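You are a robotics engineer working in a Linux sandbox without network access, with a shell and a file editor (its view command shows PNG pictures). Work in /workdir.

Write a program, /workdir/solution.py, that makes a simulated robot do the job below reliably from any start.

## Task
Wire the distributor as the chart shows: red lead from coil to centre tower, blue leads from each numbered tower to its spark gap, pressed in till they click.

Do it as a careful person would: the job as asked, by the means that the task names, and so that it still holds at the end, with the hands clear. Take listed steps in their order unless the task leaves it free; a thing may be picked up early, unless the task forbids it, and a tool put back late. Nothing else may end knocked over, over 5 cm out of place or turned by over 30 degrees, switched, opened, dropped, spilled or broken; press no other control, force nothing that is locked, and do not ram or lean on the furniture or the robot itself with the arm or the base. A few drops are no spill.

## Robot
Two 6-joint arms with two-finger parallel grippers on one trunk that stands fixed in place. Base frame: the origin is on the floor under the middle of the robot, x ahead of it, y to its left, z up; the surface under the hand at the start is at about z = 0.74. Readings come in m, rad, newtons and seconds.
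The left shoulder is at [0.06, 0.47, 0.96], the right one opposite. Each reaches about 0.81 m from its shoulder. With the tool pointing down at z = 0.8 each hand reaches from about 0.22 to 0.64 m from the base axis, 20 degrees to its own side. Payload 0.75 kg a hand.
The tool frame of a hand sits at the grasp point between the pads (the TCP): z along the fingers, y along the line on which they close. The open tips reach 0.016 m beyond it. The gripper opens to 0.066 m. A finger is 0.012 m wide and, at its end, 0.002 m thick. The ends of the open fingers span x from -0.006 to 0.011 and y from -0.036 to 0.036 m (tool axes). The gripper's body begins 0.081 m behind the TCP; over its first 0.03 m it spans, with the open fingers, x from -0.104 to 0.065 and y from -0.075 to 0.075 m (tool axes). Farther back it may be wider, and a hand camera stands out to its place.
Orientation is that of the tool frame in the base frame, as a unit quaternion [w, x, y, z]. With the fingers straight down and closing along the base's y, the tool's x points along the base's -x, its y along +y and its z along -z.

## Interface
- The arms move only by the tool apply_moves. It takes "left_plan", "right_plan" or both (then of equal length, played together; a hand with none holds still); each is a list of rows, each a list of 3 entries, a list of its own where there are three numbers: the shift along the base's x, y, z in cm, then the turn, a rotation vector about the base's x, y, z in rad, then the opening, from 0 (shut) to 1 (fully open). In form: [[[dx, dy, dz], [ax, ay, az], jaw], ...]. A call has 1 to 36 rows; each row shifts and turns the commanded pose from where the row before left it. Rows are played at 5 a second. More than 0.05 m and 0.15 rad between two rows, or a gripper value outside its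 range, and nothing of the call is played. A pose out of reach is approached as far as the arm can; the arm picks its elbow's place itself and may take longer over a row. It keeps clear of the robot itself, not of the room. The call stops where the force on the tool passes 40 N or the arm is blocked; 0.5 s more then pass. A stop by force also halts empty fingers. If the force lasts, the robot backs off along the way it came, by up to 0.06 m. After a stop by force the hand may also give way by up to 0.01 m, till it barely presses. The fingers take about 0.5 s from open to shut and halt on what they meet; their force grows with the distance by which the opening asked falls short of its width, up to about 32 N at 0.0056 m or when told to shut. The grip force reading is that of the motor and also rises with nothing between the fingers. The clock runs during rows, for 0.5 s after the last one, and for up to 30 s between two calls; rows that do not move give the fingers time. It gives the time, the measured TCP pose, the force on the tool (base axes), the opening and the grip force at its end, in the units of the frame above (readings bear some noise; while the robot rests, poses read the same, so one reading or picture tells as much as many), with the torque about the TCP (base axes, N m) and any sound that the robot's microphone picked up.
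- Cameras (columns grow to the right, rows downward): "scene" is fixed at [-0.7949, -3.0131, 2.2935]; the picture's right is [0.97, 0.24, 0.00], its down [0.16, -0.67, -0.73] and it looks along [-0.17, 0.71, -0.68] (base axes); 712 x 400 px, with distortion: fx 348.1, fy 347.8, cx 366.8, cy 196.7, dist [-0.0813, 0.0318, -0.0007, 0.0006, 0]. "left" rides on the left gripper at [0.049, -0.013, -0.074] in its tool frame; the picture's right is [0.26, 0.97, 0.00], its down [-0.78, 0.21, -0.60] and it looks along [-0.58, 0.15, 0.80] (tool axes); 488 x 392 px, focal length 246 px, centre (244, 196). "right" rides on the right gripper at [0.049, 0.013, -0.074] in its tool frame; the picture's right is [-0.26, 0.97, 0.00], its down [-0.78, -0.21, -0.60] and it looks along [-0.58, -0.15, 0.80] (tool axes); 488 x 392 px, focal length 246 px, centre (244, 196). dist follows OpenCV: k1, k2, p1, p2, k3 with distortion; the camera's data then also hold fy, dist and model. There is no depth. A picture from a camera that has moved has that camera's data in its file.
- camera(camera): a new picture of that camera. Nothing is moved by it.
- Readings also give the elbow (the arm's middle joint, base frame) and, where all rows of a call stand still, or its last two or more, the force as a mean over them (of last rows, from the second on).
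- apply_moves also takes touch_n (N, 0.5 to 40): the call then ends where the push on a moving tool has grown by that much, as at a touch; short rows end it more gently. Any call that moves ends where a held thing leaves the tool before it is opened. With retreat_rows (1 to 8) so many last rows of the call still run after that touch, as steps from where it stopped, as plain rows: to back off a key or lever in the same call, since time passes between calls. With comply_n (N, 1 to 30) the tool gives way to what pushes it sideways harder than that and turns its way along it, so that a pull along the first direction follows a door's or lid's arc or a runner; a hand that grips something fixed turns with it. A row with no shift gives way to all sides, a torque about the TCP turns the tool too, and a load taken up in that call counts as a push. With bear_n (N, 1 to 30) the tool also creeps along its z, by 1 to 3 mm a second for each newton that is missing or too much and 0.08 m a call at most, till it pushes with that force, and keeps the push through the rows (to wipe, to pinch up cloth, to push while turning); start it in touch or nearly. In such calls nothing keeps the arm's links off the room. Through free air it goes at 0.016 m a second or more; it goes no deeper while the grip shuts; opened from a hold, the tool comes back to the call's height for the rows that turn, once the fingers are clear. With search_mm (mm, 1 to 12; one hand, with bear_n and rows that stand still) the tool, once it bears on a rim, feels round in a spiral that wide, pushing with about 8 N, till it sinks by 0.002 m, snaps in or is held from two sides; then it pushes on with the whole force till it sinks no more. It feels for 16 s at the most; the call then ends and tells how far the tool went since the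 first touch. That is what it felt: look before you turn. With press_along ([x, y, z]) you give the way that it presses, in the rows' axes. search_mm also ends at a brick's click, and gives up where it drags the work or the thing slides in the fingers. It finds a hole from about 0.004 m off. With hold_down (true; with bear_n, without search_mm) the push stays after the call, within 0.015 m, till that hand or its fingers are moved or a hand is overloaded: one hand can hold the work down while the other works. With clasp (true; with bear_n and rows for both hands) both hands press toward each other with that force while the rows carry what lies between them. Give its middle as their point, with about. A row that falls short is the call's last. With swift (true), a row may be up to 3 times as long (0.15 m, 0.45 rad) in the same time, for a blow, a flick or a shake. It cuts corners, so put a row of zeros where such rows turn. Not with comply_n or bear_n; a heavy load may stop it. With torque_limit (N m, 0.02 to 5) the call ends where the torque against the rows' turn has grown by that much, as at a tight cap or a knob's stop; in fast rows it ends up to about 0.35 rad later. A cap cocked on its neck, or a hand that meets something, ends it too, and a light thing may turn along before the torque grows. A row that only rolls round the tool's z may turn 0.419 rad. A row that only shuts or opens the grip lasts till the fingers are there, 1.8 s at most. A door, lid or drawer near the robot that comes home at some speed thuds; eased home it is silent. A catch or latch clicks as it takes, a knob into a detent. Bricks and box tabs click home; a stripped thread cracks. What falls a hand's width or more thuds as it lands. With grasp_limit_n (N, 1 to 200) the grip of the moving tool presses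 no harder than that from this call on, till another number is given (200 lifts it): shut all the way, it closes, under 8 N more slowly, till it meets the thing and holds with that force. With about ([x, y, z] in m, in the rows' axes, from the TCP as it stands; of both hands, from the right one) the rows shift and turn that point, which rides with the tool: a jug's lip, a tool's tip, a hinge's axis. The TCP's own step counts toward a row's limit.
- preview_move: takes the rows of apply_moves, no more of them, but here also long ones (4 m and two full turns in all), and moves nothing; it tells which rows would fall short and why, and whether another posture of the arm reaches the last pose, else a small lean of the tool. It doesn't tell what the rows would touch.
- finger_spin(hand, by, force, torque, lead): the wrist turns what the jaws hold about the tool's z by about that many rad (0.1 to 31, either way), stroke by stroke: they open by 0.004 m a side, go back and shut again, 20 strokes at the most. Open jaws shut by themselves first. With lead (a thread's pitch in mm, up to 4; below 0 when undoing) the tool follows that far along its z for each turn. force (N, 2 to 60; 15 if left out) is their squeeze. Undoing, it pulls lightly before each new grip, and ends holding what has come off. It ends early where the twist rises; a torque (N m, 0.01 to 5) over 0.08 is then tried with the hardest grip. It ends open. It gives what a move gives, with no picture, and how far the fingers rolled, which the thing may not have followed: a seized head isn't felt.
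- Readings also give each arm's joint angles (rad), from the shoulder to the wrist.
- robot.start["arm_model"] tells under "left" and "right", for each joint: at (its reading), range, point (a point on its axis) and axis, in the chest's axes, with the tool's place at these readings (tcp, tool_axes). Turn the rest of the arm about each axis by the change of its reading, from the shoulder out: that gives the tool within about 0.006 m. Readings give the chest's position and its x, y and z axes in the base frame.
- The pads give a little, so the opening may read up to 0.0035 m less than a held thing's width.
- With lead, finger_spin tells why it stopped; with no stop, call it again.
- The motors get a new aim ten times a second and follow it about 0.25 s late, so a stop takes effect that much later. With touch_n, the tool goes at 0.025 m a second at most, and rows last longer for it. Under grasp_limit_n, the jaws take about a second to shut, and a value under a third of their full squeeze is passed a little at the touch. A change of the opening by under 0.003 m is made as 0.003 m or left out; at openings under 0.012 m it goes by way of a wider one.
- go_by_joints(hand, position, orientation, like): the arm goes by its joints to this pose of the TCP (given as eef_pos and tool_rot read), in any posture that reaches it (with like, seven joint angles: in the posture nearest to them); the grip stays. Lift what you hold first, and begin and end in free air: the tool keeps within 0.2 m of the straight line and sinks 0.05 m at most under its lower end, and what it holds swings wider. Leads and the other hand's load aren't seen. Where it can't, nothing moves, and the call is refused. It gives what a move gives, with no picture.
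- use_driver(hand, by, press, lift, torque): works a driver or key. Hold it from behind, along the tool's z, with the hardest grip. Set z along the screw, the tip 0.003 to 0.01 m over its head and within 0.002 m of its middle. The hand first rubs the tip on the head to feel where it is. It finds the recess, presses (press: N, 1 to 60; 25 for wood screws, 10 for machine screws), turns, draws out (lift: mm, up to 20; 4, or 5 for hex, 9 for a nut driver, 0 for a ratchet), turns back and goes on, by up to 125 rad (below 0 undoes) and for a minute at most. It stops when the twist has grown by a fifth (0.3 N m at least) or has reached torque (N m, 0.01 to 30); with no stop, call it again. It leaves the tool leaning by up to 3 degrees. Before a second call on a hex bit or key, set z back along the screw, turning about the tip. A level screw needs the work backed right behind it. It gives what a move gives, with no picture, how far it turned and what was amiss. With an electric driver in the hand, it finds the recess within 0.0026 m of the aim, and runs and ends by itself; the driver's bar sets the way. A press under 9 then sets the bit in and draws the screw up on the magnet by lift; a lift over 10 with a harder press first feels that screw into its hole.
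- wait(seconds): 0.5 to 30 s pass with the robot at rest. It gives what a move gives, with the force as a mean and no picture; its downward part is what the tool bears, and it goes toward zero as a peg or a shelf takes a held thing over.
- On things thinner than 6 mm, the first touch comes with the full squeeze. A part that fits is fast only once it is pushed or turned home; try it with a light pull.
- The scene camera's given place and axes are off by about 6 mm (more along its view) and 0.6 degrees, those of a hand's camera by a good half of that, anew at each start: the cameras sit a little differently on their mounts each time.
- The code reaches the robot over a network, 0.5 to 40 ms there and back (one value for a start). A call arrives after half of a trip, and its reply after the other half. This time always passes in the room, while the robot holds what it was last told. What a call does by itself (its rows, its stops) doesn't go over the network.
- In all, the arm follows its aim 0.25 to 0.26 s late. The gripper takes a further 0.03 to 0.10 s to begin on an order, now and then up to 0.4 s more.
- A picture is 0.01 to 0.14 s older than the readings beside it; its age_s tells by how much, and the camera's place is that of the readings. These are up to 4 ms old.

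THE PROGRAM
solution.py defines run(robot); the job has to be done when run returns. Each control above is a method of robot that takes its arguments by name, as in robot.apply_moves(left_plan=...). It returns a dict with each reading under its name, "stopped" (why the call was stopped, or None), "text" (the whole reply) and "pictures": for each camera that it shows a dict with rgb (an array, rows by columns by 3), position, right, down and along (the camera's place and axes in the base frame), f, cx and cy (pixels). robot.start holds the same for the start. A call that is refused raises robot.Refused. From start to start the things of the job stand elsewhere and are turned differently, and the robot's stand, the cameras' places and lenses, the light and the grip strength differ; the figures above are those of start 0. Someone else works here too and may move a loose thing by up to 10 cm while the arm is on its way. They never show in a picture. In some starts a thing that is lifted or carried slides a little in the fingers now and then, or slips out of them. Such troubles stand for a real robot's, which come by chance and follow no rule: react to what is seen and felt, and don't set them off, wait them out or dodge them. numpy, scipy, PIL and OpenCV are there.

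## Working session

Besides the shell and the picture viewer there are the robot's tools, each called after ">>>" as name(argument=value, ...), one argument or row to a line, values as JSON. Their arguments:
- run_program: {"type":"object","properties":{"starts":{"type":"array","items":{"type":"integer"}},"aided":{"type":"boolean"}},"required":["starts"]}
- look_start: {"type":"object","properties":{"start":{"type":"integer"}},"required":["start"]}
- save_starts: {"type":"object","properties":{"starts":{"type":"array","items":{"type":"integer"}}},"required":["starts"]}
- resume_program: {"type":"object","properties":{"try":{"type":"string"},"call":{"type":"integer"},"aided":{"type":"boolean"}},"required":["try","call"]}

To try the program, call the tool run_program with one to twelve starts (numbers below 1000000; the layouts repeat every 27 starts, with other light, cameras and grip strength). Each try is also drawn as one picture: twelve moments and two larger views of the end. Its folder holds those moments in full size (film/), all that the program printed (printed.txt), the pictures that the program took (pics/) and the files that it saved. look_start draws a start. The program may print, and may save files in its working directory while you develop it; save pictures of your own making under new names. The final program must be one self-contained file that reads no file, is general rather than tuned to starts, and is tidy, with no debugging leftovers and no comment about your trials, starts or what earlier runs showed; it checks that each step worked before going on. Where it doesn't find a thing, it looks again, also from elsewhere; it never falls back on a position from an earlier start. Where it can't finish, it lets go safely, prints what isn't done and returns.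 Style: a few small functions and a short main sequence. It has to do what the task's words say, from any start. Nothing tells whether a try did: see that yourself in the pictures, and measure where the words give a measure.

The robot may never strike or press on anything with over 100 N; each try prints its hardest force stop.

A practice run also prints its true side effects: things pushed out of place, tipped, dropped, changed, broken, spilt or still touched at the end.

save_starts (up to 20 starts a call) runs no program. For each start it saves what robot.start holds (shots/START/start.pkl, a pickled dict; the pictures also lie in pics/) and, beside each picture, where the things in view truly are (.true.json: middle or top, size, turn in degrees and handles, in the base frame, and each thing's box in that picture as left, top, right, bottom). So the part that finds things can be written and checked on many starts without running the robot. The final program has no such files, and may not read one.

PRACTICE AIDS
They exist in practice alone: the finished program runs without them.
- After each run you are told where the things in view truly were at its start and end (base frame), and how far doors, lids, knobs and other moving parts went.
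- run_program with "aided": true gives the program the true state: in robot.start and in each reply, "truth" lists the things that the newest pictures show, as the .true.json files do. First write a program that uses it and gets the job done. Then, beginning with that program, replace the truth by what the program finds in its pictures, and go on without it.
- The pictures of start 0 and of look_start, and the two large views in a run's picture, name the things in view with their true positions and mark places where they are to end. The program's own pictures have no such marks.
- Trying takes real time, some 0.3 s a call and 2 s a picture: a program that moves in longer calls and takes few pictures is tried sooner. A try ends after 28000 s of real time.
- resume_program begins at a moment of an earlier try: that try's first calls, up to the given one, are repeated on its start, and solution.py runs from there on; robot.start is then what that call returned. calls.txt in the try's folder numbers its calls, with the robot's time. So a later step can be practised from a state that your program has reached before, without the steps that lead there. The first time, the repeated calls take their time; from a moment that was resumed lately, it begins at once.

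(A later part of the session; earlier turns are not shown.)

```bash
cd /workdir && cat src/i_main.py && cat dev/tail.py dev/exp.py mk.sh
```

```text
# ---------------------------------------------------------------- one lead

def usual_costs(bench, arm):
    """How awkward a lead without kinks is to plug in, for each side on which its free boot may hang; 0 is for unknown."""
    costs = {side: plan(bench, arm, usual_grip(), usual_free_boot(usual_grip(), bench.lead.colour, side))[0] for side in (1, -1)}
    return {**costs, 0: max(costs.values())}


def choose_boot(bench, arm, boots):
    """The lying boot that suits the lead best, how its lead lies and the slant of the grip. A steep grip only serves to move a lead."""
    lies, costs = how_they_lie(boots), usual_costs(bench, arm)
    tilts = {0: 9, -20 * DEG: 10, **{tilt: cost for (_, tilt), (cost, _) in onward_costs(bench, [arm], bench.lead.sockets[0]).items()}}
    choices = []
    for boot in boots:
        _, side, bend, untidy, crossed = lies[boot]
        cost = (min(costs[side] - min(costs.values()), 4) + 8 * ramp(-side * bend, 3 * DEG, 9 * DEG) + 0.5 * untidy + 6 * boot.clutter
                + 7 * (crossed and bench.lead is LEADS[2])
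                + 4 * (1 - boot.agree) + 8 * boot.tip[0] + 10 * abs(boot.tip[1] - bench.board.origin[1]) - 20 * draped(bench, boot)
                + 4 * bench.failures("boot", boot.tip, 0.025) + sum(5 * (np.linalg.norm(boot.tip - tip) < near) for tip in bench.awkward for near in (0.025, 0.09))
                + 30 * (arm is bench.left and boot.colour == "blue" and boot.tip[1] < bench.board.origin[1]))
        choices += [(cost + extra, table_grip(boot, tilt), boot, lies[boot], tilt) for tilt, extra in tilts.items()]
    note([(b.colour, b.at(.027)[:2], round(bearing(b.axis) / DEG), b.clutter, int(lies[b].side), round(lies[b].bend / DEG), lies[b].untidy) for b in boots])
    return bench.easiest(arm, choices, 0.004, 0, 0.028)[2:]


def clear_board(bench, arm, colour):
    """Moves a lead that has fallen on the board to the table."""
    heading, middle = bench.heading(arm, 50), bench.board.world(np.array([-0.03, 0.05 * arm.side, 0.05]))
    boot = find_loose(bench, arm, middle, 0.22, colour, heading)
    if boot:
        take_loose(bench, boot, loose_grip(bench, boot, {(arm, tilt): (0, heading) for tilt in TILTS}))
        arm.go(*bench.nearly(arm, np.r_[arm.pose()[0][:2], 1.02], arm.pose()[1]), 1, 0.03)
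        put_down(bench, arm)


def fetch(bench, arm, lead):
    """Takes a lead by one of its boots; what lies in the way is moved first."""
    bench.use(arm)
    due = sum(name not in bench.plugged for other in LEADS if other[:2] == lead[:2] for name in other.sockets)
    tidied = bool(bench.failed)
    for x in (0.22, 0.22, 0.36, 0.22, 0.22):
        bench.lying = boots_on_table(bench, arm, x)
        boots = [boot for boot in bench.lying if boot.colour == lead.colour]
        on_top = [other for other in bench.lying for boot in boots if boot.tangled and not tidied
                  and other.colour == "blue" and np.linalg.norm(other.at(0.14) - boot.at(0.027)) < 0.13]
        if len(boots) < due - 1 and bench.dropped:
            bench.dropped = False
            clear_board(bench, arm, lead.colour)
        elif boots:
            boot, lie, tilt = choose_boot(bench, arm, list(set(on_top)) or boots)
            note('chosen', boot.colour, boot.at(.027), round(tilt / DEG))
            bench.choice, bench.side, others = ("boot", boot.tip), lie.side, bench.lying
            if pinned(bench, arm, boot):
                unpin(bench, arm, max(boot, lie.fellow or boot, key=lambda one: one.tip[1] * arm.side))
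                continue
            bench.lying = [other for other in others if other not in (boot, lie.fellow)]
            pick_up(bench, arm, boot, tilt, others)
            lift_lead(bench, arm, boot)
            if tilt > 0 and not on_top:
                return
            put_down(bench, arm)
            tidied = True
    bench.dropped = True
    raise Trouble(f"no {lead.colour} lead can be taken")


def settled(bench, boot, entry):
    """Where a hanging boot ends when the other is carried into its socket: its pin slides little on what it meets squarely."""
    def blocked(tips, depth=0.0):
        return np.all([(bench.clearances(tips + step) <= 0) | (tips[:, 2] + step[2] < TABLE)
                       for step in depth * np.array([EX, -EX, EY, -EY, EZ])], axis=0)

    height = 0.034 + entry.rise
    tips = np.array([*[boot.tip + lift * EZ for lift in np.arange(0, height + 0.004, 0.004)],
                     *[way_back(boot.tip + height * EZ, entry, distance) for distance in np.arange(0, 0.11, 0.005)],
                     *[way_back(boot.tip + lift * EZ, entry, 0.11) for lift in np.arange(height, 0.32, 0.004)]])
    tips = tips[np.flatnonzero(blocked(tips, 0.008)).max(initial=0):]
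    tip = tips[blocked(tips).argmin()]
    for axis in bench.board.axes.T[:2]:
        slide = np.linspace(tip, tip + 0.5 * axis * ((boot.tip - tip) @ axis), 10)
        tip = tip if blocked(slide).any() else slide[-1]
    spin = turn(np.cross(boot.axis, (boot.tip - tip) * [1, 1, 0]) / 0.22)
    return Boot(tip, spin @ boot.axis, boot.colour, boot.tail @ spin.T)


def hanging_cost(bench, boot, entry, other):
    """How badly a free boot would hang: against the board, among the cables, or so that the lead must twist."""
    top, rest = bench.board.socket(entry.socket), settled(bench, boot, entry)
    leg, lift = np.array([rest.at(s) for s in (0.02, 0.04, 0.07, 0.11, 0.15)]), rest.tip[2] - boot.tip[2]
    pinch = max(ramp(np.hypot(*(boot.at(0.04) - bench.board.socket(name))[:2]), 0.04, 0.02) for name in (entry.socket, *bench.plugged))
    twist = wrap(bearing(boot.at(0.054) - top) - bearing(bench.board.socket(other) - top))
    lies_down = ramp(lift, 0.04, 0.07)
    cramped = ramp(bench.room(leg[:3] + 0.04 * lies_down * EZ, 0.004), 0.012 + 0.04 * lies_down, -0.008)
    return (2 * min(lift / 0.04, 1.5) ** 2 + 6 * cramped + 0.6 * twist ** 2 + 10 * pinch + 6 * ramp(rest.at(0.03)[0], 0.3, 0.25)
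            + 3 * sum(bench.snag(leg - distance * level(entry.way), 0.008) for distance in (0, 0.03, 0.06)))


def plan(bench, arm, held, free):
    """The first socket and heading after which the free boot is best taken and plugged in, and where it will hang."""
    before, plans, rise = bench.plugged, [], np.clip((held.tip - free.tip) @ held.axis - 0.083, 0, 0.1)
    for first, second in (bench.lead.sockets, bench.lead.sockets[::-1]):
        choices = []
        for entry in entries(bench, arm, held, first):
            entry = entry._replace(rise=rise)
            boot = carried(free, *upright_pose(held, bench.board.socket(first) - PIN * EZ, entry.heading))
            cost = entry.cost + hanging_cost(bench, boot, entry, second) + 12 * first.startswith("tower") + 3 * first.startswith("centre")
            choices.append((cost, entry, settled(bench, boot, entry)))
        bench.plugged = before + (first,)
        onward = onward_costs(bench, bench.arms, second)
        for cost, entry, boot in sorted(choices)[:12]:
            if not plans or cost < min(plans)[0]:
                plans.append((cost + loose_grip(bench, boot, onward, 10).cost, entry, boot))
        bench.plugged = before
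    return min(plans)


def first_end(bench, arm):
    """Plugs in the held boot; a lead that hangs awkwardly is laid down again, to be taken otherwise or for a later gap."""
    free = free_boot(bench, arm) or usual_free_boot(arm.held, bench.lead.colour, bench.side or arm.side)
    bench.side = np.sign(free.at(0.15)[1])
    cost, entry, bench.expected = plan(bench, arm, arm.held, free)
    note('plan', entry.socket, round(entry.heading / DEG), 'cost', cost, (bench.board.local(bench.expected.at(0.027)) / MM).round(), bench.expected.axis.round(2))
    crossed_legs = bench.lead.colour == "blue" and (arm.held.at(0.027) - free.at(0.027)) @ arm.held.axis < 0.06
    if bench.rejections <= (bench.lead in LEADS[2:4]) + crossed_legs:
        if crossed_legs or cost > 7 and cost > min(usual_costs(bench, arm).values()) + 6:
            bench.rejections += 1
            put_down(bench, arm)
            bench.awkward.append(bench.choice[1])
            raise Trouble("the lead hangs awkwardly from this boot")
    bench.patience = max(cost, 6) + 8
    plug(bench, arm, entry)


def blackness(view, boot):
    return sample(colour_maps(view), view.project(boot.at(np.arange(0.03, 0.043, 0.002)[:, None]))[None])[0, :, 0].mean()


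def filled(bench, arm, name):
    """Looks from three sides whether a boot stands in a socket."""
    boot, signs = Boot(bench.board.socket(name) - 0.011 * EZ, EZ), []
    bench.use(arm)
    for degrees in (15, 50, 85):
        if bench.aim_at(arm, boot.at(0.03), bench.heading(arm, degrees), 38 * DEG, 0.21):
            view, agree = bench.close_look(arm), 0
            with suppress(Trouble):
                agree = refind(view, boot, 0.006, lambda fit: np.r_[(fit.tip - boot.tip) / [0.002, 0.002, 0.006], (fit.axis - EZ) / 0.1], 0.3).agree
            signs.append(blackness(view, boot) * ramp(agree, 0.15, 0.55))
            note('filled', name, blackness(view, boot), agree)
    return sum(signs) > 0.4 * len(signs)


def resume(bench, arm, name):
    """Looks whether a mishap has left the boot standing in its socket, and if so presses it home."""
    if filled(bench, arm, name):
        boot = Boot(bench.board.socket(name) - 0.011 * EZ, EZ, bench.lead.colour)
        grip = loose_grip(bench, boot, onward_costs(bench, bench.arms, name))
        take_loose(bench, boot, grip)
        plug(bench, grip.arm, *entries(bench, grip.arm, grip.arm.held, name, [bearing(grip.toward)]))
    bench.doubtful = None


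def find_free_end(bench, lead, onward):
    """Looks for the free boot of a lead that is half in: where it should hang, and then as far as its cable reaches."""
    if bench.expected:
        grip, middle = loose_grip(bench, bench.expected, onward), bench.expected.at(0.027)
        heading = bearing(grip.toward + 0.3 * level(onward[grip.arm, TILT][1]))
        yield find_loose(bench, grip.arm, middle, 0.11, lead.colour, heading)
    own = getattr(bench, lead.hand)
    for arm, ahead, aside in ((own, -0.03, 0.08), (own, -0.1, -0.03), (bench.other(own), -0.03, 0.06)):
        middle = np.r_[bench.anchor()[:2] + [ahead, aside * arm.side], TABLE + 0.05]
        yield find_loose(bench, arm, middle, 0.22, lead.colour, bench.heading(arm, 50))


def better_place(bench, boot, onward):
    """The way round the lead's first socket to where its free boot would be easier to take, as places of the pin."""
    anchor, choices = bench.anchor(), []
    for swing in np.array([-120, -90, -60, -30, 30, 60, 90, 120]) * DEG:
        arc = np.array([anchor + 0.085 * level(bearing(boot.tip - anchor) + share * swing) for share in (1 / 3, 2 / 3, 1)])
        plumb = arc[-1] - np.outer(np.arange(0, anchor[2] - TABLE, 0.002), EZ)
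        foot = plumb[bench.clearances(plumb) > 0].min(axis=0, initial=2)
        if foot[2] < TABLE + 0.03 and bench.clearances(arc + 0.004 * EZ).min() > 0:
            cost = loose_grip(bench, Boot(foot, EZ), onward, 10).cost + abs(swing) + 30 * bench.snag(arc + 0.06 * EZ, 0.01)
            choices.append((cost, [*arc + 0.004 * EZ, foot]))
    if not choices:
        raise Trouble("there is no better place for the free boot")
    return min(choices, key=lambda choice: choice[0])[1]


def draw_out(bench, boot, onward):
    """Lifts a free boot that can't be got at by its cable, and stands it in a better place."""
    tips, along = better_place(bench, boot, onward), unit(boot.tail[-1] - boot.tail[-5])
    piece = Boot(boot.tip + boot.tail[-3] - GRIP_AT * along, along)
    grip = loose_grip(bench, piece, {(arm, TILT): (-5 * arm.side * np.sign(tips[-1] - boot.tip)[1], bench.heading(arm, 60)) for arm in bench.arms})
    arm, (point, axes) = grip.arm, grip_pose(piece, grip.toward, TILT, 0.004)
    note('draw', arm.name, grip.cost, round(bearing(grip.toward) / DEG), (bench.board.local(np.array([boot.tip, point, *tips])) / MM).round().tolist())
    bench.use(arm)
    bench.choice, arm.opening = (arm.name, grip.toward), 0.036
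    bench.travel(arm, *bench.nearly(arm, point - 0.06 * axes[:, 2], axes))
    arm.go(point, axes, 0.6, 0.004)
    arm.grip(0)
    note('cable', arm.width / MM)
    if not 0.002 < arm.width < 0.011:
        raise Trouble("the fingers missed the cable")
    for tip in (np.r_[boot.tip[:2], tips[0][2]], *tips):
        arm.go(*bench.nearly(arm, point + tip - boot.tip, axes), 0.6, 0.015)
    bench.expected = Boot(tips[-1], EZ, boot.colour)
    arm.release(0.036)
    arm.go(*bench.nearly(arm, arm.pose()[0] - 0.06 * axes[:, 2], axes), 1, 0.03)


def second_end(bench, name):
    """Takes the free boot and plugs it in; where it is too hard to get at, it is only moved."""
    onward = onward_costs(bench, bench.arms, name)
    boot = next(filter(None, find_free_end(bench, bench.lead, onward)), None)
    if not boot:
        raise Trouble(f"the free boot for the {name} can't be found")
    grip, bench.expected = loose_grip(bench, boot, onward), boot
    if grip.cost > bench.patience and len(boot.tail) and boot.colour == "blue":
        bench.patience += 10
        return draw_out(bench, boot, onward)
    bench.patience -= 3
    take_loose(bench, boot, grip)
    plug(bench, grip.arm, min(entries(bench, grip.arm, grip.arm.held, name)))


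def put_back(bench, arm):
    """Takes a boot that is still held back to where it hung, or lays its lead on the table, unless it stands in its socket."""
    point, axes = arm.pose()
    stands = bench.doubtful and np.linalg.norm(arm.place(arm.held.at(PIN)) - bench.board.socket(bench.doubtful[1])) < 0.009
    if not arm.has_boot():
        bench.dropped = True
    elif not stands and np.linalg.norm(point - arm.taken_at[0]) > 0.015:
        arm.go(*bench.nearly(arm, point + 0.035 * EZ, axes), 0.5, 1)
        put_down(bench, arm) if bench.anchor() is None else bench.travel(arm, *arm.taken_at)


def back_out(bench, arm):
    """After a mishap: puts back what is held, frees the hand and parks both arms."""
    bench.failed.append(bench.choice)
    bench.choice = None, None
    with suppress(Trouble):
        bench.dismiss_watcher()
    with suppress(Trouble):
        arm.relax()
        if arm.held is not None:
            put_back(bench, arm)
    for veer in (0, 0.8, -0.8):
        with suppress(Trouble):
            arm.release(max(arm.opening, 0.026))
            axes = arm.pose()[1]
            heading = bearing(axes[:, 2] - axes[:, 0])
            if bench.room(*arm.balls(*arm.pose(), arm.opening)) < 0.06:
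                arm.go(*bench.nearly(arm, arm.pose()[0] - 0.015 * axes[:, 2], axes), 0.7, 1)
            if bench.snag(*arm.balls(*arm.pose(), arm.opening)) > 0:
                withdraw(bench, arm, Entry(0, None, heading, heading - veer * arm.side), 0.08)
            bench.park(arm)
            return bench.park(bench.other(arm))


def wire(bench, lead):
    """Plugs in both ends of a lead, starting again from what is found after each mishap."""
    bench.begin(lead)
    arm = getattr(bench, lead.hand)
    while empty := [name for name in lead.sockets if name not in bench.plugged]:
        if len(bench.failed) >= TRIES:
            raise Trouble(f"the lead from the {lead.sockets[0]} to the {lead.sockets[1]} won't go in")
        try:
            mark(bench, lead)
            if bench.doubtful:
                resume(bench, *bench.doubtful)
            elif len(empty) == 2:
                fetch(bench, arm, lead)
                first_end(bench, arm)
            else:
                second_end(bench, *empty)
            if bench.anchor() is None:
                bench.park(bench.busy)
        except Trouble as trouble:
            oops(trouble)
            back_out(bench, bench.busy)


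def inspect(bench, arm):
    """Looks the board over, and strikes off the sockets whose boot has come out again."""
    bench.use(arm)
    views = [bench.close_look(arm) for degrees in (35, 75)
             if bench.aim_at(arm, bench.board.world(np.array([-0.01, 0, 0.16])), bench.heading(arm, degrees), 40 * DEG, 0.36)]
    note('inspect', [[round(blackness(view, boot), 1) for boot in bench.seated()] for view in views])
    bench.plugged = tuple(name for name, boot in zip(bench.plugged, bench.seated())
                          if any(blackness(view, boot) > 0.3 for view in views) or any(filled(bench, hand, name) for hand in bench.arms))
    bench.park(arm)


def run(robot):
    bench = Bench(robot)
    try:
        bench.survey()
        for _ in range(2):
            if len(bench.plugged) < len(SOCKETS):
                for lead in LEADS:
                    wire(bench, lead)
                for arm in bench.arms:
                    inspect(bench, arm)
    except Trouble as trouble:
        print(f"Stopped: {trouble}")
    empty = [name for name in SOCKETS if name not in bench.plugged]
    print(f"Not wired: {', '.join(empty)}" if empty else "All five leads are in.")

# ---- development only
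import pickle, sys, traceback
np.set_printoptions(precision=3, suppress=True, linewidth=220, floatmode='maxprec')
LOG = []; CALLS = [0]; TRUTH = [None]; VIEWS = []
def fmt(x):
    if isinstance(x, np.ndarray): return str(x.round(1 if np.abs(x).max() > 1.5 else 3))
    if isinstance(x, (float, np.floating)): return f'{x:.2f}'
    if isinstance(x, (list, tuple)): return '(' + ' '.join(map(fmt, x)) + ')'
    return str(x)
OUT = open('notes.txt', 'w')
def note(*a):
    OUT.write(f'c{CALLS[0]} p{len(LOG) - 1} ' + ' '.join(map(fmt, a)) + '\n'); OUT.flush()
class Spy:
    def __init__(s, robot): s.robot = robot; s.start = robot.start; s.Refused = robot.Refused
    def __getattr__(s, k):
        def f(**kw):
            CALLS[0] += 1; r = getattr(s.robot, k)(**kw); TRUTH[0] = r.get('truth')
            extra = [l[:260] for l in r['text'].split('\n') if not l.startswith(('left_', 'right_', 'chest', 'time', 'stops so far')) and 'joints allow' not in l and l != 'heard: snap']
            if k == 'camera': s.last = r['pictures'][kw['camera']]
            elif extra or r['stopped']: note('!!', 'snap' in r['text'], [e.replace('out of reach, approached as far as the arm can', 'oor').replace('(the readings are from after the stop)', '') for e in extra])
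            return r
        return f
_look = Arm.look
def look(self):
    if len(LOG) > 400: raise RuntimeError('budget')
    v = _look(self); rgb = self.robot.last['rgb']
    LOG.append(dict(jpg=cv2.imencode('.jpg', rgb, [1, 97])[1], arm=self.name, tag=sys._getframe(1).f_code.co_name + '/' + sys._getframe(2).f_code.co_name, eye0=v.eye, axes0=v.axes, f=v.f,
                    reading=self.reading, errors=self.errors, mount=self.mount, truth=TRUTH[0], call=CALLS[0], width=self.width, fits=[], view=v.__dict__,
                    board=None if BENCH[0].board is None else (*BENCH[0].board.origin[:2], BENCH[0].board.yaw)))
    v.log = LOG[-1]
    for old in LOG[:-6]:
        if 'view' in old: d = old.pop('view'); old.update(eye=d['eye'], axes=d['axes'])
    return v
Arm.look = look
_fitted = Boot.fitted
def fitted(self, views, *a, **k):
    b = _fitted(self, views, *a, **k); views[0].log['fits'].append((b.tip, b.axis, b.agree)); return b
Boot.fitted = fitted
BENCH = [None]
_init = Bench.__init__
def init(self, robot): BENCH[0] = self; _init(self, robot)
Bench.__init__ = init
STATES = {}
TRIES = 9
def mark(bench, lead):
    arm = getattr(bench, lead.hand); note('=====', LEADS.index(lead), len(bench.plugged), arm.reply['time'])
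    keep = lambda o, skip: {k: v for k, v in o.__dict__.items() if k not in skip}; e = bench.expected
    STATES[CALLS[0]] = dict(lead=LEADS.index(lead), board=(*bench.board.origin[:2], bench.board.yaw), plugged=bench.plugged, expected=e and (e.tip, e.axis, e.colour),
        lying=[(b.tip, b.axis, b.colour) for b in bench.lying], arms={n: pickle.loads(pickle.dumps(keep(getattr(bench, n), ('robot', 'reply', 'held')))) for n in ('left', 'right')})
    pickle.dump(STATES, open('states.pkl', 'wb'))
def oops(trouble):
    tb = traceback.extract_tb(sys.exc_info()[2]); note('OOPS', str(trouble)[:60], '/'.join(f.name for f in tb[1:])); A = BENCH[0].busy; note('  at', (BENCH[0].board.local(A.pose()[0]) / MM).round(), A.pose()[1][:, 2], A.q.round(2), A.force, A.torque)
    bench = BENCH[0]; arm = bench.busy; other = bench.left if arm is bench.right else bench.right
    if np.linalg.norm(other.pose()[0] - bench.park_pose(other)[0]) < .05 and np.linalg.norm(arm.pose()[0] - bench.board.origin) < .3:
        with suppress(Trouble):
            bench.aim_at(other, bench.board.world(np.array([-.02, 0, .15])), bench.heading(other, 65), 45 * DEG, .45); observe(other); bench.travel(other, *bench.park_pose(other), 2)
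def observe(arm): arm.look(); note('observed')
def resumed(robot):
    import base64
    st = pickle.loads(base64.b64decode(RESUME)); bench = Bench(robot); bench.board = Board(*st['board']); bench.plugged = st['plugged']; bench.lying = [Boot(*b) for b in st['lying']]
    bench.expected = st['expected'] and Boot(*st['expected'])
    for n, d in st['arms'].items(): getattr(bench, n).__dict__.update(d)
    bench.busy = getattr(bench, LEADS[st['lead']].hand)
    for lead in LEADS[st['lead']:st['lead'] + COUNT]: wire(bench, lead)
    print(bench.plugged)
_run = resumed if 'RESUME' in globals() else run
def run(robot):
    try: _run(Spy(robot))
    except Exception: note('EXC', repr(sys.exc_info()[1])[:150], [f.name for f in traceback.extract_tb(sys.exc_info()[2])][2:], traceback.extract_tb(sys.exc_info()[2])[-1].lineno); print(repr(sys.exc_info()[1])[:150])
    for old in LOG:
        if 'view' in old: d = old.pop('view'); old.update(eye=d['eye'], axes=d['axes'])
    pickle.dump(LOG, open('log.pkl', 'wb'))
def _run(robot):
    bench = Bench(robot); bench.survey(); arm = bench.left if bench.board.origin[0] > .41 else bench.right; bench.begin(LEADS[1 if arm is bench.left else 3])
    try:
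        fetch(bench, arm, bench.lead); free_boot(bench, arm)
    except Trouble as t: oops(t)
#!/bin/bash
# mk.sh [RUN call count]
cd /workdir && cat src/[a-y]_*.py > solution.py
if [ -n "$1" ]; then python -c "
import pickle,base64,sys
print('RESUME = %r\nCOUNT = ${3:-5}' % base64.b64encode(pickle.dumps(pickle.load(open('runs/$1/states.pkl','rb'))[$2])))" >> solution.py; fi
cat dev/tail.py >> solution.py && python -m py_compile solution.py && python dev/lint.py && date
```

```bash
cd /workdir && ls runs | tail -12; cat runs/038_73/notes.txt | cut -c1-220; cat dev/ch.py; cat dev/w.py | head -40
```

```text
037_start10
037_start19
037_start37
037_start46
037_start64
037_start73
038_start10
038_start19
038_start37
038_start46
038_start73
038_start91
import pickle,glob,numpy as np,sys,subprocess
for d in sorted(glob.glob(f'../runs/{sys.argv[1]}_start*')):
    log=pickle.load(open(d+'/log.pkl','rb')); last=None; print('##',d[-2:],end=' ')
    for i,l in enumerate(log):
        for t in l['truth'] or []:
            if 'chart' in t['name']:
                c=np.array(t['centre'])
                if last is None: c0,y0,last=c,t['yaw'],c
                if np.linalg.norm(c-last)>.002: print(f"p{i}",((c-c0)*1000).round().astype(int).tolist(),int(t['yaw']-y0),t['tilt'],end='; '); last=c
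    print(); print(subprocess.getoutput(f"grep -E 'chart|drawn|chosen|OOPS|free|!!|EXC' {d}/notes.txt | cut -d' ' -f2- | sed 's/  */ /g' | cut -c1-90 | head -{sys.argv[2] if len(sys.argv)>2 else 9} | tr '\\n' ';'"))
# usage: w.py cols scale RUN:idx,idx RUN:idx ...
from v import *
ims=[]; k=float(sys.argv[2])
for a in sys.argv[3:]:
    run,ids=a.split(':'); log=pickle.load(open(f"/workdir/runs/{run.split('_')[0]}_start{run.split('_')[1]}/log.pkl",'rb'))
    for i in map(int,ids.split(',')):
        l=log[i]; v=view(l); im=canvas(v,max(k,1),f"{run.split('_')[1]}:{i}{l['arm'][0]} {l['tag'][:22]}")
        for tip,axis,ag in l['fits']:
            if ag>.4 or len(l['fits'])<3: dots(im,v,Boot(tip,axis).edges(v.eye)[0],(255,255,0))
        ims.append(im)
mont(ims,'/workdir/pics/a.png',int(sys.argv[1]),min(k,1))cat: runs/038_73/notes.txt: No such file or directory
```

```bash
cd /workdir && cat src/e_arm.py
```

```text
# ---------------------------------------------------------------- the arms

UPPER_ARM, FOREARM, HAND = np.array([0.06, 0, 0.3]), 0.3, 0.2
TIPS = np.array([0.01, 0, 0.015])
FOLDED = 0.12                                                     # any nearer, the wrist would meet the shoulder
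JOINT_LOW = np.array([-3.0, -1.75, 0.36, -2.75, 0.14, -2.9])
JOINT_HIGH = np.array([3.0, 1.2, 3.0, 2.75, 2.15, 2.9])
SLACK = np.array([0.003, 0.0145, 0.0075, 0.005, 0.005, 0.004])    # how far friction lets a joint trail its aim
SAG = np.array([0, 0.021, 0.007, 0, 0, 0])                        # how far the weight takes it past its aim
STIFFNESS = np.array([300, 240, 260, 90, 90, 90])                 # N m per rad
FULL_OPENING = 0.066
# Balls that fill a finger and the rest of the left hand: x, y, z in the tool's frame and radius, in mm.
FINGER = np.array([(6, 1, 13, 2.5), (0, 1, 13, 2.5), (9, 3, 1, 3.5), (-2, 3, 1, 3.5), (13, 4.5, -13, 5), (-6, 4.5, -14, 5),
                   (16, 6, -25, 6.5), (-12, 6, -28, 6.5), (19, 7.5, -36, 8), (23, 9, -49, 10), (-20, 9, -50, 10),
                   (0, 9, -52, 10), (12, 10, -70, 12), (-12, 10, -70, 12)]) * MM
PALM = np.array([*[(x, y, -89, 13) for x in (-9, 9) for y in np.linspace(-64, 64, 8)],
                 *[(x, y, -83, 6) for x in (-16, 16) for y in (-71, 71)],
                 (0, 0, -120, 26), (0, 0, -160, 33), (0, 0, -200, 35), (54, -13, -79, 14), (33, -9, -88, 8),
                 (-42, 0, -115, 18), (-80, 0, -112, 28), (3, 0, -14, 8), (0, 0, -36, 10), (0, 0, -60, 10)]) * MM


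class Arm:
    """One arm, moved in joint space; q holds its joint angles, corrected by the calibration."""

    def __init__(self, robot, name):
        self.robot, self.name, self.side = robot, name, 1 if name == "left" else -1
        self.shoulder = np.array([0.06, 0.47 * self.side, 0.96])
        self.signs = np.array([-self.side, 1, 1, -self.side, 1, -self.side])
        self.errors = np.zeros(12)                                # joint zeros, camera's shift, camera's turn
        self.read(robot.start if f"{name}_width" in robot.start else robot.wait(seconds=0.5))
        self.slack, self.sag = SLACK, SAG
        self.aim, self.lag = self.reading - SAG, np.zeros(6)
        self.opening, self.snaps = self.width, 0
        self.mount = self.held = self.taken_at = None

    def read(self, reply):
        self.reply = reply
        self.reading = np.array(reply[f"{self.name}_joint angles"])[[0, 1, 3, 4, 5, 6]] * self.signs
        self.width, self.squeeze = reply[f"{self.name}_width"], reply[f"{self.name}_grip_force"]
        self.force = np.array(reply[f"{self.name}_contact_force"])
        self.torque = np.array(reply[f"{self.name}_wrist_torque"])

    @property
    def q(self):
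        return self.reading + self.errors[:6]

    def pose(self, q=None):
        q = self.q if q is None else q
        upper = turn(EZ * q[0]) @ turn(EY * q[1])
        fore = upper @ turn(EY * q[2])
        axes = fore @ turn(EZ * q[3]) @ turn(EY * q[4]) @ turn(EZ * q[5])
        return self.shoulder + upper @ UPPER_ARM + FOREARM * fore[:, 2] + HAND * axes[:, 2], axes

    def stretch(self, point, axes):
        return np.linalg.norm(point - HAND * axes[:, 2] - self.shoulder)

    def solve(self, point, axes):
        """The joint angles for a tool pose, or None. The wrist is always bent the same way, so it never flips."""
        wrist, span, upper = point - HAND * axes[:, 2] - self.shoulder, self.stretch(point, axes), np.linalg.norm(UPPER_ARM)
        if span > 0.602 or np.hypot(*wrist[:2]) < FOLDED:
            return None
        crook = np.arctan2(UPPER_ARM[0], UPPER_ARM[2])
        shoulder = np.arccos(wrist[2] / span) - np.arccos((upper ** 2 + span ** 2 - FOREARM ** 2) / (2 * upper * span)) - crook
        elbow = np.pi - np.arccos((upper ** 2 + FOREARM ** 2 - span ** 2) / (2 * upper * FOREARM)) + crook
        m = (turn(EZ * bearing(wrist)) @ turn(EY * (shoulder + elbow))).T @ axes
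        q = np.array([bearing(wrist), shoulder, elbow, np.arctan2(m[1, 2], m[0, 2]),
                      np.arccos(np.clip(m[2, 2], -1, 1)), np.arctan2(m[2, 1], -m[2, 0])])
        return q if (q > JOINT_LOW).all() and (q < JOINT_HIGH).all() else None

    def place(self, offset, q=None):
        """Where a point is that rides with the tool."""
        point, axes = self.pose(q)
        return point + axes @ offset

    def jacobian(self, offset, q=None, joints=6):
        """How a point that rides with the tool moves with each joint."""
        q = self.q if q is None else q
        return (np.array([self.place(offset, q + step) for step in 1e-5 * np.eye(6)[:joints]]) - self.place(offset, q)).T / 1e-5

    def path(self, start, goal, speed=1.0):
        """Joint angles on the way between two: the wrist turns evenly while the fingertips go straight."""
        first, last = self.place(TIPS, start), self.place(TIPS, goal)
        count = int(max(np.linalg.norm(last - first) / 0.014, np.abs(goal - start).max() / 0.05) / speed) + 1
        path, swing = [], min(abs(goal[3] - start[3]), 2.6)
        for share in (1 - np.cos(np.linspace(0, np.pi, count + 1)[1:])) / 2:
            q = start + share * (goal - start)
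            q[4] = max(q[4] * np.cos(swing / 2) / np.cos((share - 0.5) * swing), JOINT_LOW[4])
            for _ in range(3):
                slope = self.jacobian(TIPS, q, 3)
                miss = first + share * (last - first) - self.place(TIPS, q)
                miss += max(FOLDED - (self.place(-HAND * EZ, q) + miss - self.shoulder) @ level(q[0]), 0) * level(q[0])
                q[:3] += np.linalg.solve(slope.T @ slope + 0.002 * np.eye(3), slope.T @ miss)
            path.append(np.clip(q, JOINT_LOW, JOINT_HIGH))
        return path[:-1] + [goal]

    def rows(self, step):
        """Moves the joints' aims by a step; gives it as one row, or as several where it is too long for that."""
        for parts in range(1, 200):
            poses = [self.pose(self.aim + share * step) for share in np.linspace(0, 1, parts + 1)]
            moves = np.array([(100 * (p1 - p0), turn_of(r1 @ r0.T)) for (p0, r0), (p1, r1) in zip(poses, poses[1:])])
            if (np.linalg.norm(moves, axis=2) < [4.2, 0.13]).all():
                break
        self.aim = self.aim + step
        return [[*move, float(np.clip(self.opening / FULL_OPENING, 0, 1))] for move in moves.tolist()]

    def command(self, steps, rest=1):
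        """Plays steps of the joints' aims, and counts the snaps that are heard meanwhile."""
        rows = [row for step in list(steps) + [np.zeros(6)] * rest for row in self.rows(step)]
        for first in range(0, len(rows), 36):
            self.read(self.robot.apply_moves(**{f"{self.name}_plan": rows[first:first + 36]}))
            text = self.reply["text"]
            self.snaps += bool(re.search(r"^heard.*(snap|click)", text, re.M))
            short = any(float(m) > 0.004 or float(rad) > 0.02 for m, rad in re.findall(r"short by ([\d.]+) m and ([\d.]+) rad", text))
            if short or self.reply["stopped"] or "commanded pose is now" in text:
                self.aim, self.lag = self.reading - self.sag * short, np.minimum(self.sag, self.slack)
                raise Trouble(f"the {self.name} arm did not get through its move ({self.reply['stopped'] or 'fell short'})")

    def take_up(self, change):
        """The step of the aims that makes this change of the joints in spite of their slack."""
        slack = np.where(np.abs(change) > 2e-4, self.slack * np.sign(change) - self.lag, 0)
        self.lag = self.lag + slack
        return change + slack

    def feel_slack(self):
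        """Rocks the joints a little in free air to learn their slack and sag in this posture."""
        trails = []
        for way in np.array([[1, 1, -1, 1, 1, 1], [-1, -1, 1, -1, -1, -1]]):
            self.command([(self.reading - self.sag + way * (1.3 * SLACK + 0.004) - self.aim) / 3] * 3)
            trails.append(self.aim - self.reading)
        self.sag, self.lag = -(trails[0] + trails[1]) / 2, (trails[1] - trails[0]) / 2
        self.slack = np.clip(np.abs(self.lag), 0.4 * SLACK, 1.6 * SLACK)
        note('  slack', (self.slack * 1e3).round(), (self.sag * 1e3).round())

    def relax(self):
        """Takes the load off the hand without moving it."""
        self.lag = np.zeros(6)
        self.command([(self.reading - self.sag - self.aim) / 3] * 3)

    def follow(self, path):
        self.command([self.take_up(step) for step in np.diff([self.q, *path], axis=0)])

    def move(self, q, speed=1.0):
        self.follow(self.path(self.q, q, speed))

    def reset(self, point, axes):
        """Goes to a pose in free air from any posture, and so learns exactly where the joints are aimed."""
        q, (*xyz, w) = self.solve(point, axes), Rotation.from_matrix(axes).as_quat()
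        try:
            self.read(self.robot.go_by_joints(hand=self.name, position=point.tolist(), orientation=[w, *xyz],
                                              like=np.insert(q * self.signs, 2, 0).tolist()))
        except self.robot.Refused as refusal:
            raise Trouble(f"the {self.name} arm can't go to its rest: {refusal}")
        self.aim = q
        self.lag = np.clip(q + self.sag - self.reading, -self.slack, self.slack)

    def go(self, point, axes=None, speed=1.0, within=0.006):
        q = self.solve(point, self.pose()[1] if axes is None else axes)
        if q is None:
            raise Trouble(f"the {self.name} arm can't reach {point.round(2)}")
        for _ in range(3):
            self.move(q, speed)
            if np.linalg.norm(self.pose()[0] - point) < within:
                break
            if np.linalg.norm(self.force) > 16:
                raise Trouble(f"something is in the {self.name} hand's way")

    def shift(self, vector, offset=np.zeros(3)):
        """A small move of a point that rides with the tool, made by the three big joints alone."""
        change = np.r_[np.linalg.solve(self.jacobian(offset)[:, :3], vector), 0, 0, 0]
        self.move(self.q + change, 0.5)

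    def lean(self, spin, offset):
        """A small turn about a point that rides with the tool."""
        spins = [turn_of(self.pose(self.q + step)[1] @ self.pose()[1].T) / 1e-5 for step in 1e-5 * np.eye(6)]
        slope = np.vstack([10 * self.jacobian(offset), np.transpose(spins)])
        self.move(self.q + np.linalg.solve(slope.T @ slope + 0.003 * np.eye(6), slope.T @ np.r_[0, 0, 0, spin]), 0.4)

    def lower(self, distance, offset):
        """Lets a point that rides with the tool down by the shoulder alone."""
        change = np.zeros(6)
        change[1] = -distance / self.jacobian(offset)[2, 1]
        step = self.take_up(change)
        step[[0, 2]] = -self.lag[[0, 2]]
        self.lag[[0, 2]] = 0
        self.command([step - change] + [change / 3] * 3)

    def grip(self, opening):
        self.opening = opening
        self.command([], rest=3)

    def release(self, opening):
        self.held = None
        self.grip(opening)

    def has_boot(self):
        return 0.011 < self.width < 0.019

    def camera_pose(self, reading, errors):
        point, axes = self.pose(reading + errors[:6])
        return point + axes @ (self.mount[0] + errors[6:9]), axes @ turn(errors[9:]) @ self.mount[1]

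    def look(self):
        view = View(self.robot.camera(camera=self.name)["pictures"][self.name])
        if self.mount is None:
            w, *xyz = self.reply[f"{self.name}_tool_rot"]
            axes = Rotation.from_quat([*xyz, w]).as_matrix()
            self.mount = axes.T @ (view.eye - self.reply[f"{self.name}_eef_pos"]), axes.T @ view.axes
        view.eye, view.axes = self.camera_pose(self.reading, self.errors)
        return view

    def seen_pose(self, view):
        """The tool's pose as it follows from a view whose camera pose has been corrected."""
        axes = view.axes @ (turn(self.errors[9:]) @ self.mount[1]).T
        return view.eye - axes @ (self.mount[0] + self.errors[6:9]), axes

    def watch_pose(self, point, heading, pitch, distance):
        """A tool pose that shows a point just beyond the fingertips."""
        axes = tool_axes(heading, pitch)
        return point - axes @ (np.array([0.0485, -0.013 * self.side, -0.074])
                               + distance * unit(np.array([-0.3, 0.1 * self.side, 0.95]))), axes

    def balls(self, point, axes, opening):
        """The hand as balls: centres and radii."""
        fingers = FINGER + [0, opening / 2, 0, 0]
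        balls = np.vstack([fingers, fingers * [1, -1, 1, 1], PALM * [1, self.side, 1, 1]])
        return point + balls[:, :3] @ axes.T, balls[:, 3]
```

```bash
cd /workdir && cat runs/038_start73/notes.txt | cut -c1-200; cd dev; python ch.py 038 30 | cut -c1-1100
```

```text
c3 p-1   slack [1. 6. 8. 6. 4. 2.] [ 1.  4.  9.  1.  2. -0.]
c6 p-1   slack [2. 6. 9. 3. 5. 4.] [ 4.  6.  5. -2.  3.  4.]
c38 p12 ((blue [0.371 0.301] -35 0.00 1 -4 1.22) (blue [0.4   0.335] -28 0.04 -1 -4 1.22))
c38 p12 chosen blue [0.371 0.301 0.747] 38
c40 p13 chart legs [2 1]
c52 p16 held [-1.2 -1.2 12.8] [-0.921  0.011 -0.389] 15.80
c52 p16   way 12 -10.42
c55 p16 chart 12 0.00 4.10 26.00
c61 p16 drawn 10 5 27
c63 p16 drawn 25 7 27
c65 p16 drawn 40 5 26
c67 p16 drawn 55 12 25
c69 p16 drawn 70 13 27
c71 p16 drawn 85 19 26
c73 p16 drawn 85 16 26
c75 p16 drawn 85 19 26
c77 p16 drawn 85 12 26
c79 p16 drawn 100 13 26
c81 p16 drawn 115 13 26
c83 p16 drawn 130 19 26
c85 p16 drawn 130 16 26
c87 p16 drawn 130 1 26
c93 p16   way 12 -10.78
c101 p19 ((blue [0.36  0.461] -50 0.96 1 -4 1.44) (blue [0.374 0.472] -50 0.98 -1 -4 1.44))
c101 p19 chosen blue [0.36  0.461 0.748] 38
c112 p22 held [-1.8 -1.5 17. ] [-0.787 -0.022 -0.617] 14.40
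c116 p23 pivot 21 0.63 0.39
c117 p23 !! False (heard: thud stopped in row 11 (left hand): the held thing left the tool; the commanded pose is now the measured one)
c117 p23 OOPS the left arm did not get through its move (stopped in row 11 free_boot/travel/follow/command
c117 p23   at [-95. 556. 250.] [ 0.307  0.196 -0.931] [-0.1 -0.5  2.3  0.3  1.   0.8] [ 1.8 -1.2  0.3] [0.06 0.06 0.  ]
## 10 
p12 chosen blue [0.396 0.42 0.747] 38;p13 chart legs [2 1];p16 chart 24 6.30 11.80 24.10;p16 drawn 10 3 14;p16 !! False (stopped in row 10 (right hand): the held thing left the tool; the commanded ;p16 OOPS the left arm did not get through its move (stopped in row 10 fetch/unpin/tug/go/m;
## 19 
p12 chosen blue [0.371 0.304 0.747] 38;p13 chart legs [2 1];p16 chart 10 0.00 4.00 23.70;p16 drawn 10 6 24;p16 drawn 25 7 24;p16 drawn 40 6 24;p16 drawn 55 10 24;p16 drawn 70 11 24;p16 drawn 85 16 24;p16 drawn 85 13 25;p16 drawn 100 20 24;p16 drawn 100 19 24;p16 !! False (stopped in row 4 (right hand): the arm was blocked; the commanded pose is no;p16 OOPS the left arm did not get through its move (stopped in row 4 fetch/unpin/tug/go/mo;
## 37 p18 [8, 1, -1] -5 0; 
p10 chosen blue [0.391 0.417 0.747] 38;p11 chart legs [2 1];p14 chart 22 6.30 8.70 19.10;p14 drawn 10 2 17;p14 drawn 25 0 14;p14 drawn 40 0 14;p14 drawn 55 1 14;p14 drawn 70 0 14;p14 drawn 85 0 14;p17 chosen blue [0.392 0.527 0.747] 38;p23 free [ 4. 64. -87.] [0.05 0.21 0.98];
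## 46 
p12 chosen blue [0.372 0.304 0.746] 38;p13 chart legs [2 1];p16 chart 12 0.00 3.70 32.90;p16 drawn 10 6 32;p16 drawn 25 7 33;p16 drawn 40 7 32;p16 drawn 55 10 33;p16 drawn 70 12 33;p16 drawn 85 19 33;p16 !! False (stopped in row 2 (left hand): the held thing left the tool; the commanded po;p16 OOPS the left arm did not get through its move (stopped in row 2 fetch/unpin/tug/comma;
## 73 
p12 chosen blue [0.371 0.301 0.747] 38;p13 chart legs [2 1];p16 chart 12 0.00 4.10 26.00;p16 drawn 10 5 27;p16 drawn 25 7 27;p16 drawn 40 5 26;p16 drawn 55 12 25;p16 drawn 70 13 27;p16 drawn 85 19 26;p16 drawn 85 16 26;p16 drawn 85 19 26;p16 drawn 85 12 26;p16 drawn 100 13 26;p16 drawn 115 13 26;p16 drawn 130 19 26;p16 drawn 130 16 26;p16 drawn 130 1 26;p19 chosen blue [0.36 0.461 0.748] 38;p23 !! False (heard: thud stopped in row 11 (left hand): the held thing left the tool; the;p23 OOPS the left arm did not get through its move (stopped in row 11 free_boot/travel/fol;
## 91 p19 [13, 0, -1] -7 0; 
p11 chosen blue [0.396 0.42 0.747] 38;p12 chart legs [2 1];p15 chart 26 6.30 10.60 19.60;p15 drawn 10 1 18;p15 drawn 25 0 12;p15 drawn 40 -1 12;p15 drawn 55 0 11;p15 drawn 70 0 11;p15 drawn 85 0 11;p18 chosen blue [0.397 0.541 0.747] 38;p24 free [ 19. 62. -83.] [0.08 0.2 0.98];
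```

```bash
cd /workdir && cat src/f_bench.py
```

```text
# ---------------------------------------------------------------- the bench

# Further things to keep clear of, as boxes in the board's frame: the vacuum can and the chart's place.
KEEP_OUT = np.array([[(24, -82, 50), (73, -30, 100)], [(150, -350, 0), (400, 350, 80)], [(185, -350, 0), (400, 350, 270)]]) * MM
TABLE_EDGES = 0.25, 0.6            # before the board's middle, and on either side of it
STAND = np.array([0.177, 0.84])    # x and z of the front edge of the plate that carries the arms

Lead = namedtuple("Lead", "hand colour sockets")
LEADS = [Lead("left", "red", ("coil", "centre tower")),
         *[Lead("left" if n == 1 else "right", "blue", (f"gap {n}", f"tower {n}")) for n in (1, 2, 3, 4)]]

# How a cable rises from a boot: share of the way to the other socket, height over this one in mm, and stiffness.
LEGS = {"gap": [(0, 40, 1), (0, 85, 1), (-0.02, 130, 0.6), (-0.02, 175, 0.4), (0.04, 208, 0.35), (0.2, 222, 0.35), (0.45, 205, 0.35)],
        "tower": [(0, 40, 1), (0.03, 70, 1), (0.17, 100, 0.7), (0.36, 122, 0.4), (0.55, 142, 0.35)],
        "coil": [(0, 40, 1), (0.04, 85, 1), (0.15, 125, 0.5), (0.3, 165, 0.35), (0.5, 195, 0.35)]}
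LEGS["centre"] = LEGS["coil"]


@lru_cache
def obstacles(plugged):
    """The board's round parts with the boots in these sockets, points on their cables and how stiff each point is."""
    parts, cables = [ROUND_PARTS / MM], [np.zeros((0, 4))]
    for name, other in [ends for lead in LEADS for ends in (lead.sockets, lead.sockets[::-1]) if ends[0] in plugged]:
        (x, y, z), (x1, y1, _) = SOCKETS[name], SOCKETS[other]
        parts += [(x, y, 0, z + 27, 8, 8), (x, y, 0, z + 42, 5, 5)]
        leg = np.array([(x + share * (x1 - x), y + share * (y1 - y), z + rise, stiff) for share, rise, stiff in LEGS[name.split()[0]]])
        cables += [np.linspace(a, b, 2, endpoint=False) for a, b in zip(leg, leg[1:])] + [leg[-1]]
    cables = np.vstack(cables)
    return np.vstack(parts) * MM, cables[:, :3] * MM, cables[:, 3]


class Bench:
    """The arms, the board and the sockets that hold a boot."""

    def __init__(self, robot):
        self.arms = self.left, self.right = Arm(robot, "left"), Arm(robot, "right")
        self.board = self.chart = self.busy = self.watcher = None
        self.sightings, self.plugged = [], ()
        self.lying, self.awkward, self.dropped = [], [], False
        self.side = 0    # of the held boot's fellow: 1 is to the left, 0 unknown
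        self.begin(LEADS[0])

    def begin(self, lead):
        self.lead, self.choice, self.failed = lead, (None, None), []
        self.expected = self.doubtful = None
        self.rejections, self.patience = 0, np.inf

    def other(self, arm):
        return self.left if arm is self.right else self.right

    def anchor(self):
        """Where the lead in hand is plugged in, while that is so at one end only; else None."""
        ends = [self.board.socket(name) for name in self.lead.sockets if name in self.plugged]
        return ends[0] if len(ends) == 1 else None

    def seated(self):
        return [Boot(self.board.socket(name) - PIN * EZ, EZ) for name in self.plugged]

    def heading(self, arm, degrees):
        """A direction, counted from the board's x away from the arm's own side."""
        return self.board.yaw - degrees * DEG * arm.side

    def failures(self, kind, vector, within):
        """How often a choice like this has ended in a mishap."""
        return sum(np.linalg.norm(vector - other) < within for other_kind, other in self.failed if other_kind == kind)

    def clearances(self, centres, radii=0.0):
        """How far each ball is from the board, the boots in it and the chart."""
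        p, parts = self.board.local(centres)[:, None], obstacles(self.plugged)[0]
        to_parts = np.maximum(np.hypot(p[..., 0] - parts[:, 0], p[..., 1] - parts[:, 1]) - (parts[:, 4] + parts[:, 5]) / 2, 0)
        to_parts = np.hypot(to_parts, np.maximum(p[..., 2] - parts[:, 3], 0))
        boxes = np.vstack([BOXES, KEEP_OUT])
        to_boxes = np.linalg.norm(np.maximum(np.maximum(boxes[:, 0] - p, p - boxes[:, 1]), 0), axis=2)
        return np.minimum(to_parts.min(axis=1), to_boxes.min(axis=1)) - radii

    def room(self, centres, radii):
        """How far some balls are from the board, the table and the robot's stand."""
        to_stand = np.linalg.norm(np.maximum(centres[:, ::2] - STAND, 0), axis=1)
        return (np.minimum.reduce([self.clearances(centres), centres[:, 2] - TABLE + 0.008, to_stand]) - radii).min()

    def snag(self, centres, radii):
        """How badly some balls run into the cables that are in, from 0 to 1."""
        _, points, stiffness = obstacles(self.plugged)
        gaps = (cdist(points, self.board.local(centres)) - radii).min(axis=1)
        return (0.8 * stiffness * ramp(gaps, 0.012, -0.015) + 0.2 * ramp(gaps, 0.06, 0) ** 2).max(initial=0)

    def strain(self, arm, point, axes, opening, room=0.003):
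        """How awkward a tool pose is: 0 when it is easy, above 10 when it is out of the question."""
        q = arm.solve(point, axes)
        if q is None:
            return 100.0
        balls = arm.balls(point, axes, opening)
        return float(4 * ramp(arm.stretch(point, axes), 0.58, 0.602) + 3 * ramp(q[4], 0.35, 0.14) + 3 * ramp(abs(q[3]), 2.4, 2.75)
                     + 8 * max(0.0, 1 - self.room(*balls) / room) ** 2 + 8 * self.snag(*balls))

    def easiest(self, arm, choices, room=0.003, swing=0.0, opening=None):
        """Of some (cost, pose, ...), the one with the least cost, strain and turning of the forearm."""
        def total(choice):
            q = arm.solve(*choice[1])
            if q is None:
                return np.inf
            return choice[0] + self.strain(arm, *choice[1], opening or max(arm.opening, arm.width), room) + swing * abs(q - arm.q)[3]

        return min(choices, key=total)

    def nearly(self, arm, point, axes, step=0.07):
        """A pose, leaned a little where that suits the wrist better."""
        return self.easiest(arm, [((abs(lean) + abs(veer)) / step, (point, turn(EZ * veer) @ turn(axes[:, 1] * lean) @ axes))
                                  for lean in np.arange(-3, 4) * step for veer in np.arange(-3, 4) * step], 0.002, 1.0)[1]

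    def leeway(self, arm, q):
        """How far the hand and its boot are from the board and the cables, and a lead that is half in from being taut."""
        (centres, radii), slack = arm.balls(*arm.pose(q), arm.opening if arm.held is None else arm.width), 1
        if arm.held is not None:
            boot = [arm.place(arm.held.at(s), q) for s in (0, 0.02, 0.04)]
            centres, radii = np.vstack([centres, boot]), np.r_[radii, 0, 0.008, 0.008]
            if self.anchor() is not None:
                slack = (0.2 if self.lead.colour == "red" else 0.26) - np.linalg.norm(boot[1] - self.anchor())
        return min(self.room(centres, radii), 0.015) - 0.03 * self.snag(centres, radii) + 0.3 * min(slack, 0)

    def travel(self, arm, point, axes, speed=1.5, within=0.02):
        """Goes to a pose by the shortest way that leaves enough leeway: straight, or lifted and drawn back at its ends."""
        ends = [arm.pose(), (point, axes)]
        goal = arm.solve(point, axes)
        if goal is None:
            raise Trouble(f"the {arm.name} arm can't reach {point.round(2)}")
        ways = []
        for lift, *backs in ((0,), (0, 0, 0), (0.03, 0, 0), (0, 0.05, 0.05), (0.02, 0.11), (0.04, 0.05, 0.05), (0.02, 0, 0.11),
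                             (0.02, 0.11, 0.11), (0.08, 0.15), (0.1, 0.05, 0.05), (0.02, 0.18, 0.18), (0.1, 0.15, 0.15)):
            vias = [arm.solve(np.r_[p[:2], max(ends[0][0][2], point[2]) + lift] - back * level(bearing(a[:, 2] - a[:, 0])), a)
                    for (p, a), back in zip(ends, backs)]
            stops = [arm.q, *[via for via in vias if via is not None], goal]
            path = [q for a, b in zip(stops, stops[1:]) for q in arm.path(a, b, speed)]
            tips = np.array([arm.place(TIPS, q) for q in path])
            wanted = np.minimum.reduce([np.full(len(path), 0.015)] + [
                self.leeway(arm, q) + 0.2 * np.linalg.norm(tips - arm.place(TIPS, q), axis=1) for q in (arm.q, goal)])
            ways.append((min([self.leeway(arm, q) for q in path] - wanted) - 0.0002 * len(ways), path))
            if ways[-1][0] > -0.004:
                break
        margin, path = max(ways, key=lambda way: way[0])
        if len(ways) > 1: note('  way', len(ways), margin / MM)
        arm.follow(path)
        if np.linalg.norm(arm.pose()[0] - point) > within:
            arm.go(point, axes, 0.6, within)

    def park_pose(self, arm):
        return np.array([0.26, 0.47 * arm.side, 1.04]), tool_axes(-0.3 * arm.side, 15 * DEG)

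    def park(self, arm):
        self.travel(arm, *self.park_pose(arm))
        arm.opening = FULL_OPENING
        arm.reset(*self.park_pose(arm))

    def use(self, arm):
        """Makes this the arm that works, and gets the other out of its way."""
        if self.busy not in (None, arm):
            self.travel(self.busy, *self.park_pose(self.busy), 2)
        self.busy = arm

    def dismiss_watcher(self):
        watcher, self.watcher = self.watcher, None
        if watcher:
            self.travel(watcher, *self.park_pose(watcher), 2)

    def calibrate(self, viewer, latest):
        """Adds a view, given in the board's frame, and fits the board's place, the joints' zeros and the cameras' mounts anew."""
        self.sightings.append((viewer, viewer.reading, latest))
        spread = np.tile(np.repeat([0.04, 0.002, 0.004], [6, 3, 3]), 2)

        def misfit(x):
            board, errors = Board(*x[:3]), {self.left: x[3:15], self.right: x[15:]}
            rows = []
            for arm, reading, view in self.sightings:
                eye, axes = arm.camera_pose(reading, errors[arm])
                rows += [(board.world(view.eye) - eye) / MM, turn_of(board.axes @ view.axes @ axes.T) / (0.2 * DEG)]
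            return np.r_[np.concatenate(rows), x[3:] / spread, x[2] / 0.2]

        start = np.r_[self.board.origin[:2], self.board.yaw, self.left.errors, self.right.errors]
        x = least_squares(misfit, start, loss="soft_l1", f_scale=2, x_scale=0.01, max_nfev=15).x
        self.board, self.left.errors, self.right.errors = Board(*x[:3]), x[3:15], x[15:]

    def find_board(self, arm):
        """Looks for the board without knowing where it is, from several places if need be."""
        for y, heading in ((0.16, -20), (0.05, -10), (0.28, -25), (0.05, -30), (0.14, -40)):
            y = arm.side * np.clip(y + (self.board.origin[1] * arm.side if self.board else 0), 0, 0.4)
            arm.go(np.array([0.26, y, 1.06]), tool_axes(heading * arm.side * DEG, 8 * DEG), 1.5, 0.03)
            view = arm.look()
            agree, eye, axes = search_board(view)
            if agree > 280:
                if self.board is None:
                    yaw = turn_of(view.axes @ axes.T)[2]
                    self.board = Board(*(view.eye - turn(EZ * yaw) @ eye)[:2], yaw)
                view.eye, view.axes = eye, axes
                return self.calibrate(arm, view)
        raise Trouble("the board is nowhere to be seen")

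    def survey(self):
        """Finds the board and the chart, and calibrates each arm by looking at the board from several sides."""
        for arm in self.arms:
            arm.reset(*self.park_pose(arm))
            arm.feel_slack()
        for arm in self.arms:
            self.find_board(arm)
            for heading, pitch, distance in ((50, -10, 0.36), (35, 30, 0.31), (5, 50, 0.31), (45, 55, 0.30), (80, 45, 0.32)):
                pose = arm.watch_pose(self.board.world(np.array([0, 0, 0.08])),
                                      self.heading(arm, heading), pitch * DEG, distance)
                if self.strain(arm, *pose, FULL_OPENING, 0.04) < 7:
                    self.travel(arm, *pose, 2)
                    view = arm.look()
                    _, pixels, normals = self.board.edges(view)
                    (du, dv), _ = view.best_shift(pixels, normals, 30)
                    view.axes = view.axes @ turn(np.array([dv, -du, 0]) / view.f)
                    if self.board.align(view, (8, 6, 5, 4, 3, 2, 2)) > 230:
                        view.eye, view.axes = self.board.local(view.eye), self.board.axes.T @ view.axes
                        self.calibrate(arm, view)
            self.park(arm)
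        self.chart = self.board.world(find_chart([view for *_, view in self.sightings]))

    def close_look(self, arm):
        """A view from near the board, with the camera's pose corrected by the board's edges."""
        view = arm.look()
        points, pixels, normals = self.board.edges(view)
        view.agree, view.board = 0, self.board
        if len(points) > 30:
            (du, dv), _ = view.best_shift(pixels, normals, 12)
            distance = np.median((points - view.eye) @ view.axes[:, 2])
            view.eye = view.eye - view.axes @ np.array([du, dv, 0]) * distance / view.f
            view.agree = self.board.align(view, (5, 4, 3, 2, 2), 0.002, 0.008)
        return view

    def aim_at(self, arm, point, heading, pitch, distance):
        """Turns the open hand's camera to a point, from about this side; tells whether it could."""
        arm.opening = FULL_OPENING
        pose = self.easiest(arm, [((abs(veer) + abs(lean)) * 4, arm.watch_pose(point, heading + veer, pitch + lean, distance + back))
                                  for veer in np.arange(-4, 5) * 0.15 for lean in np.arange(-3, 3) * 0.15 for back in (0, 0.04)],
                            0.02, 0.3)[1]
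        with suppress(Trouble):
            if self.strain(arm, *pose, FULL_OPENING, 0.02) < 7:
                self.travel(arm, *pose)
                return True
        return False
```

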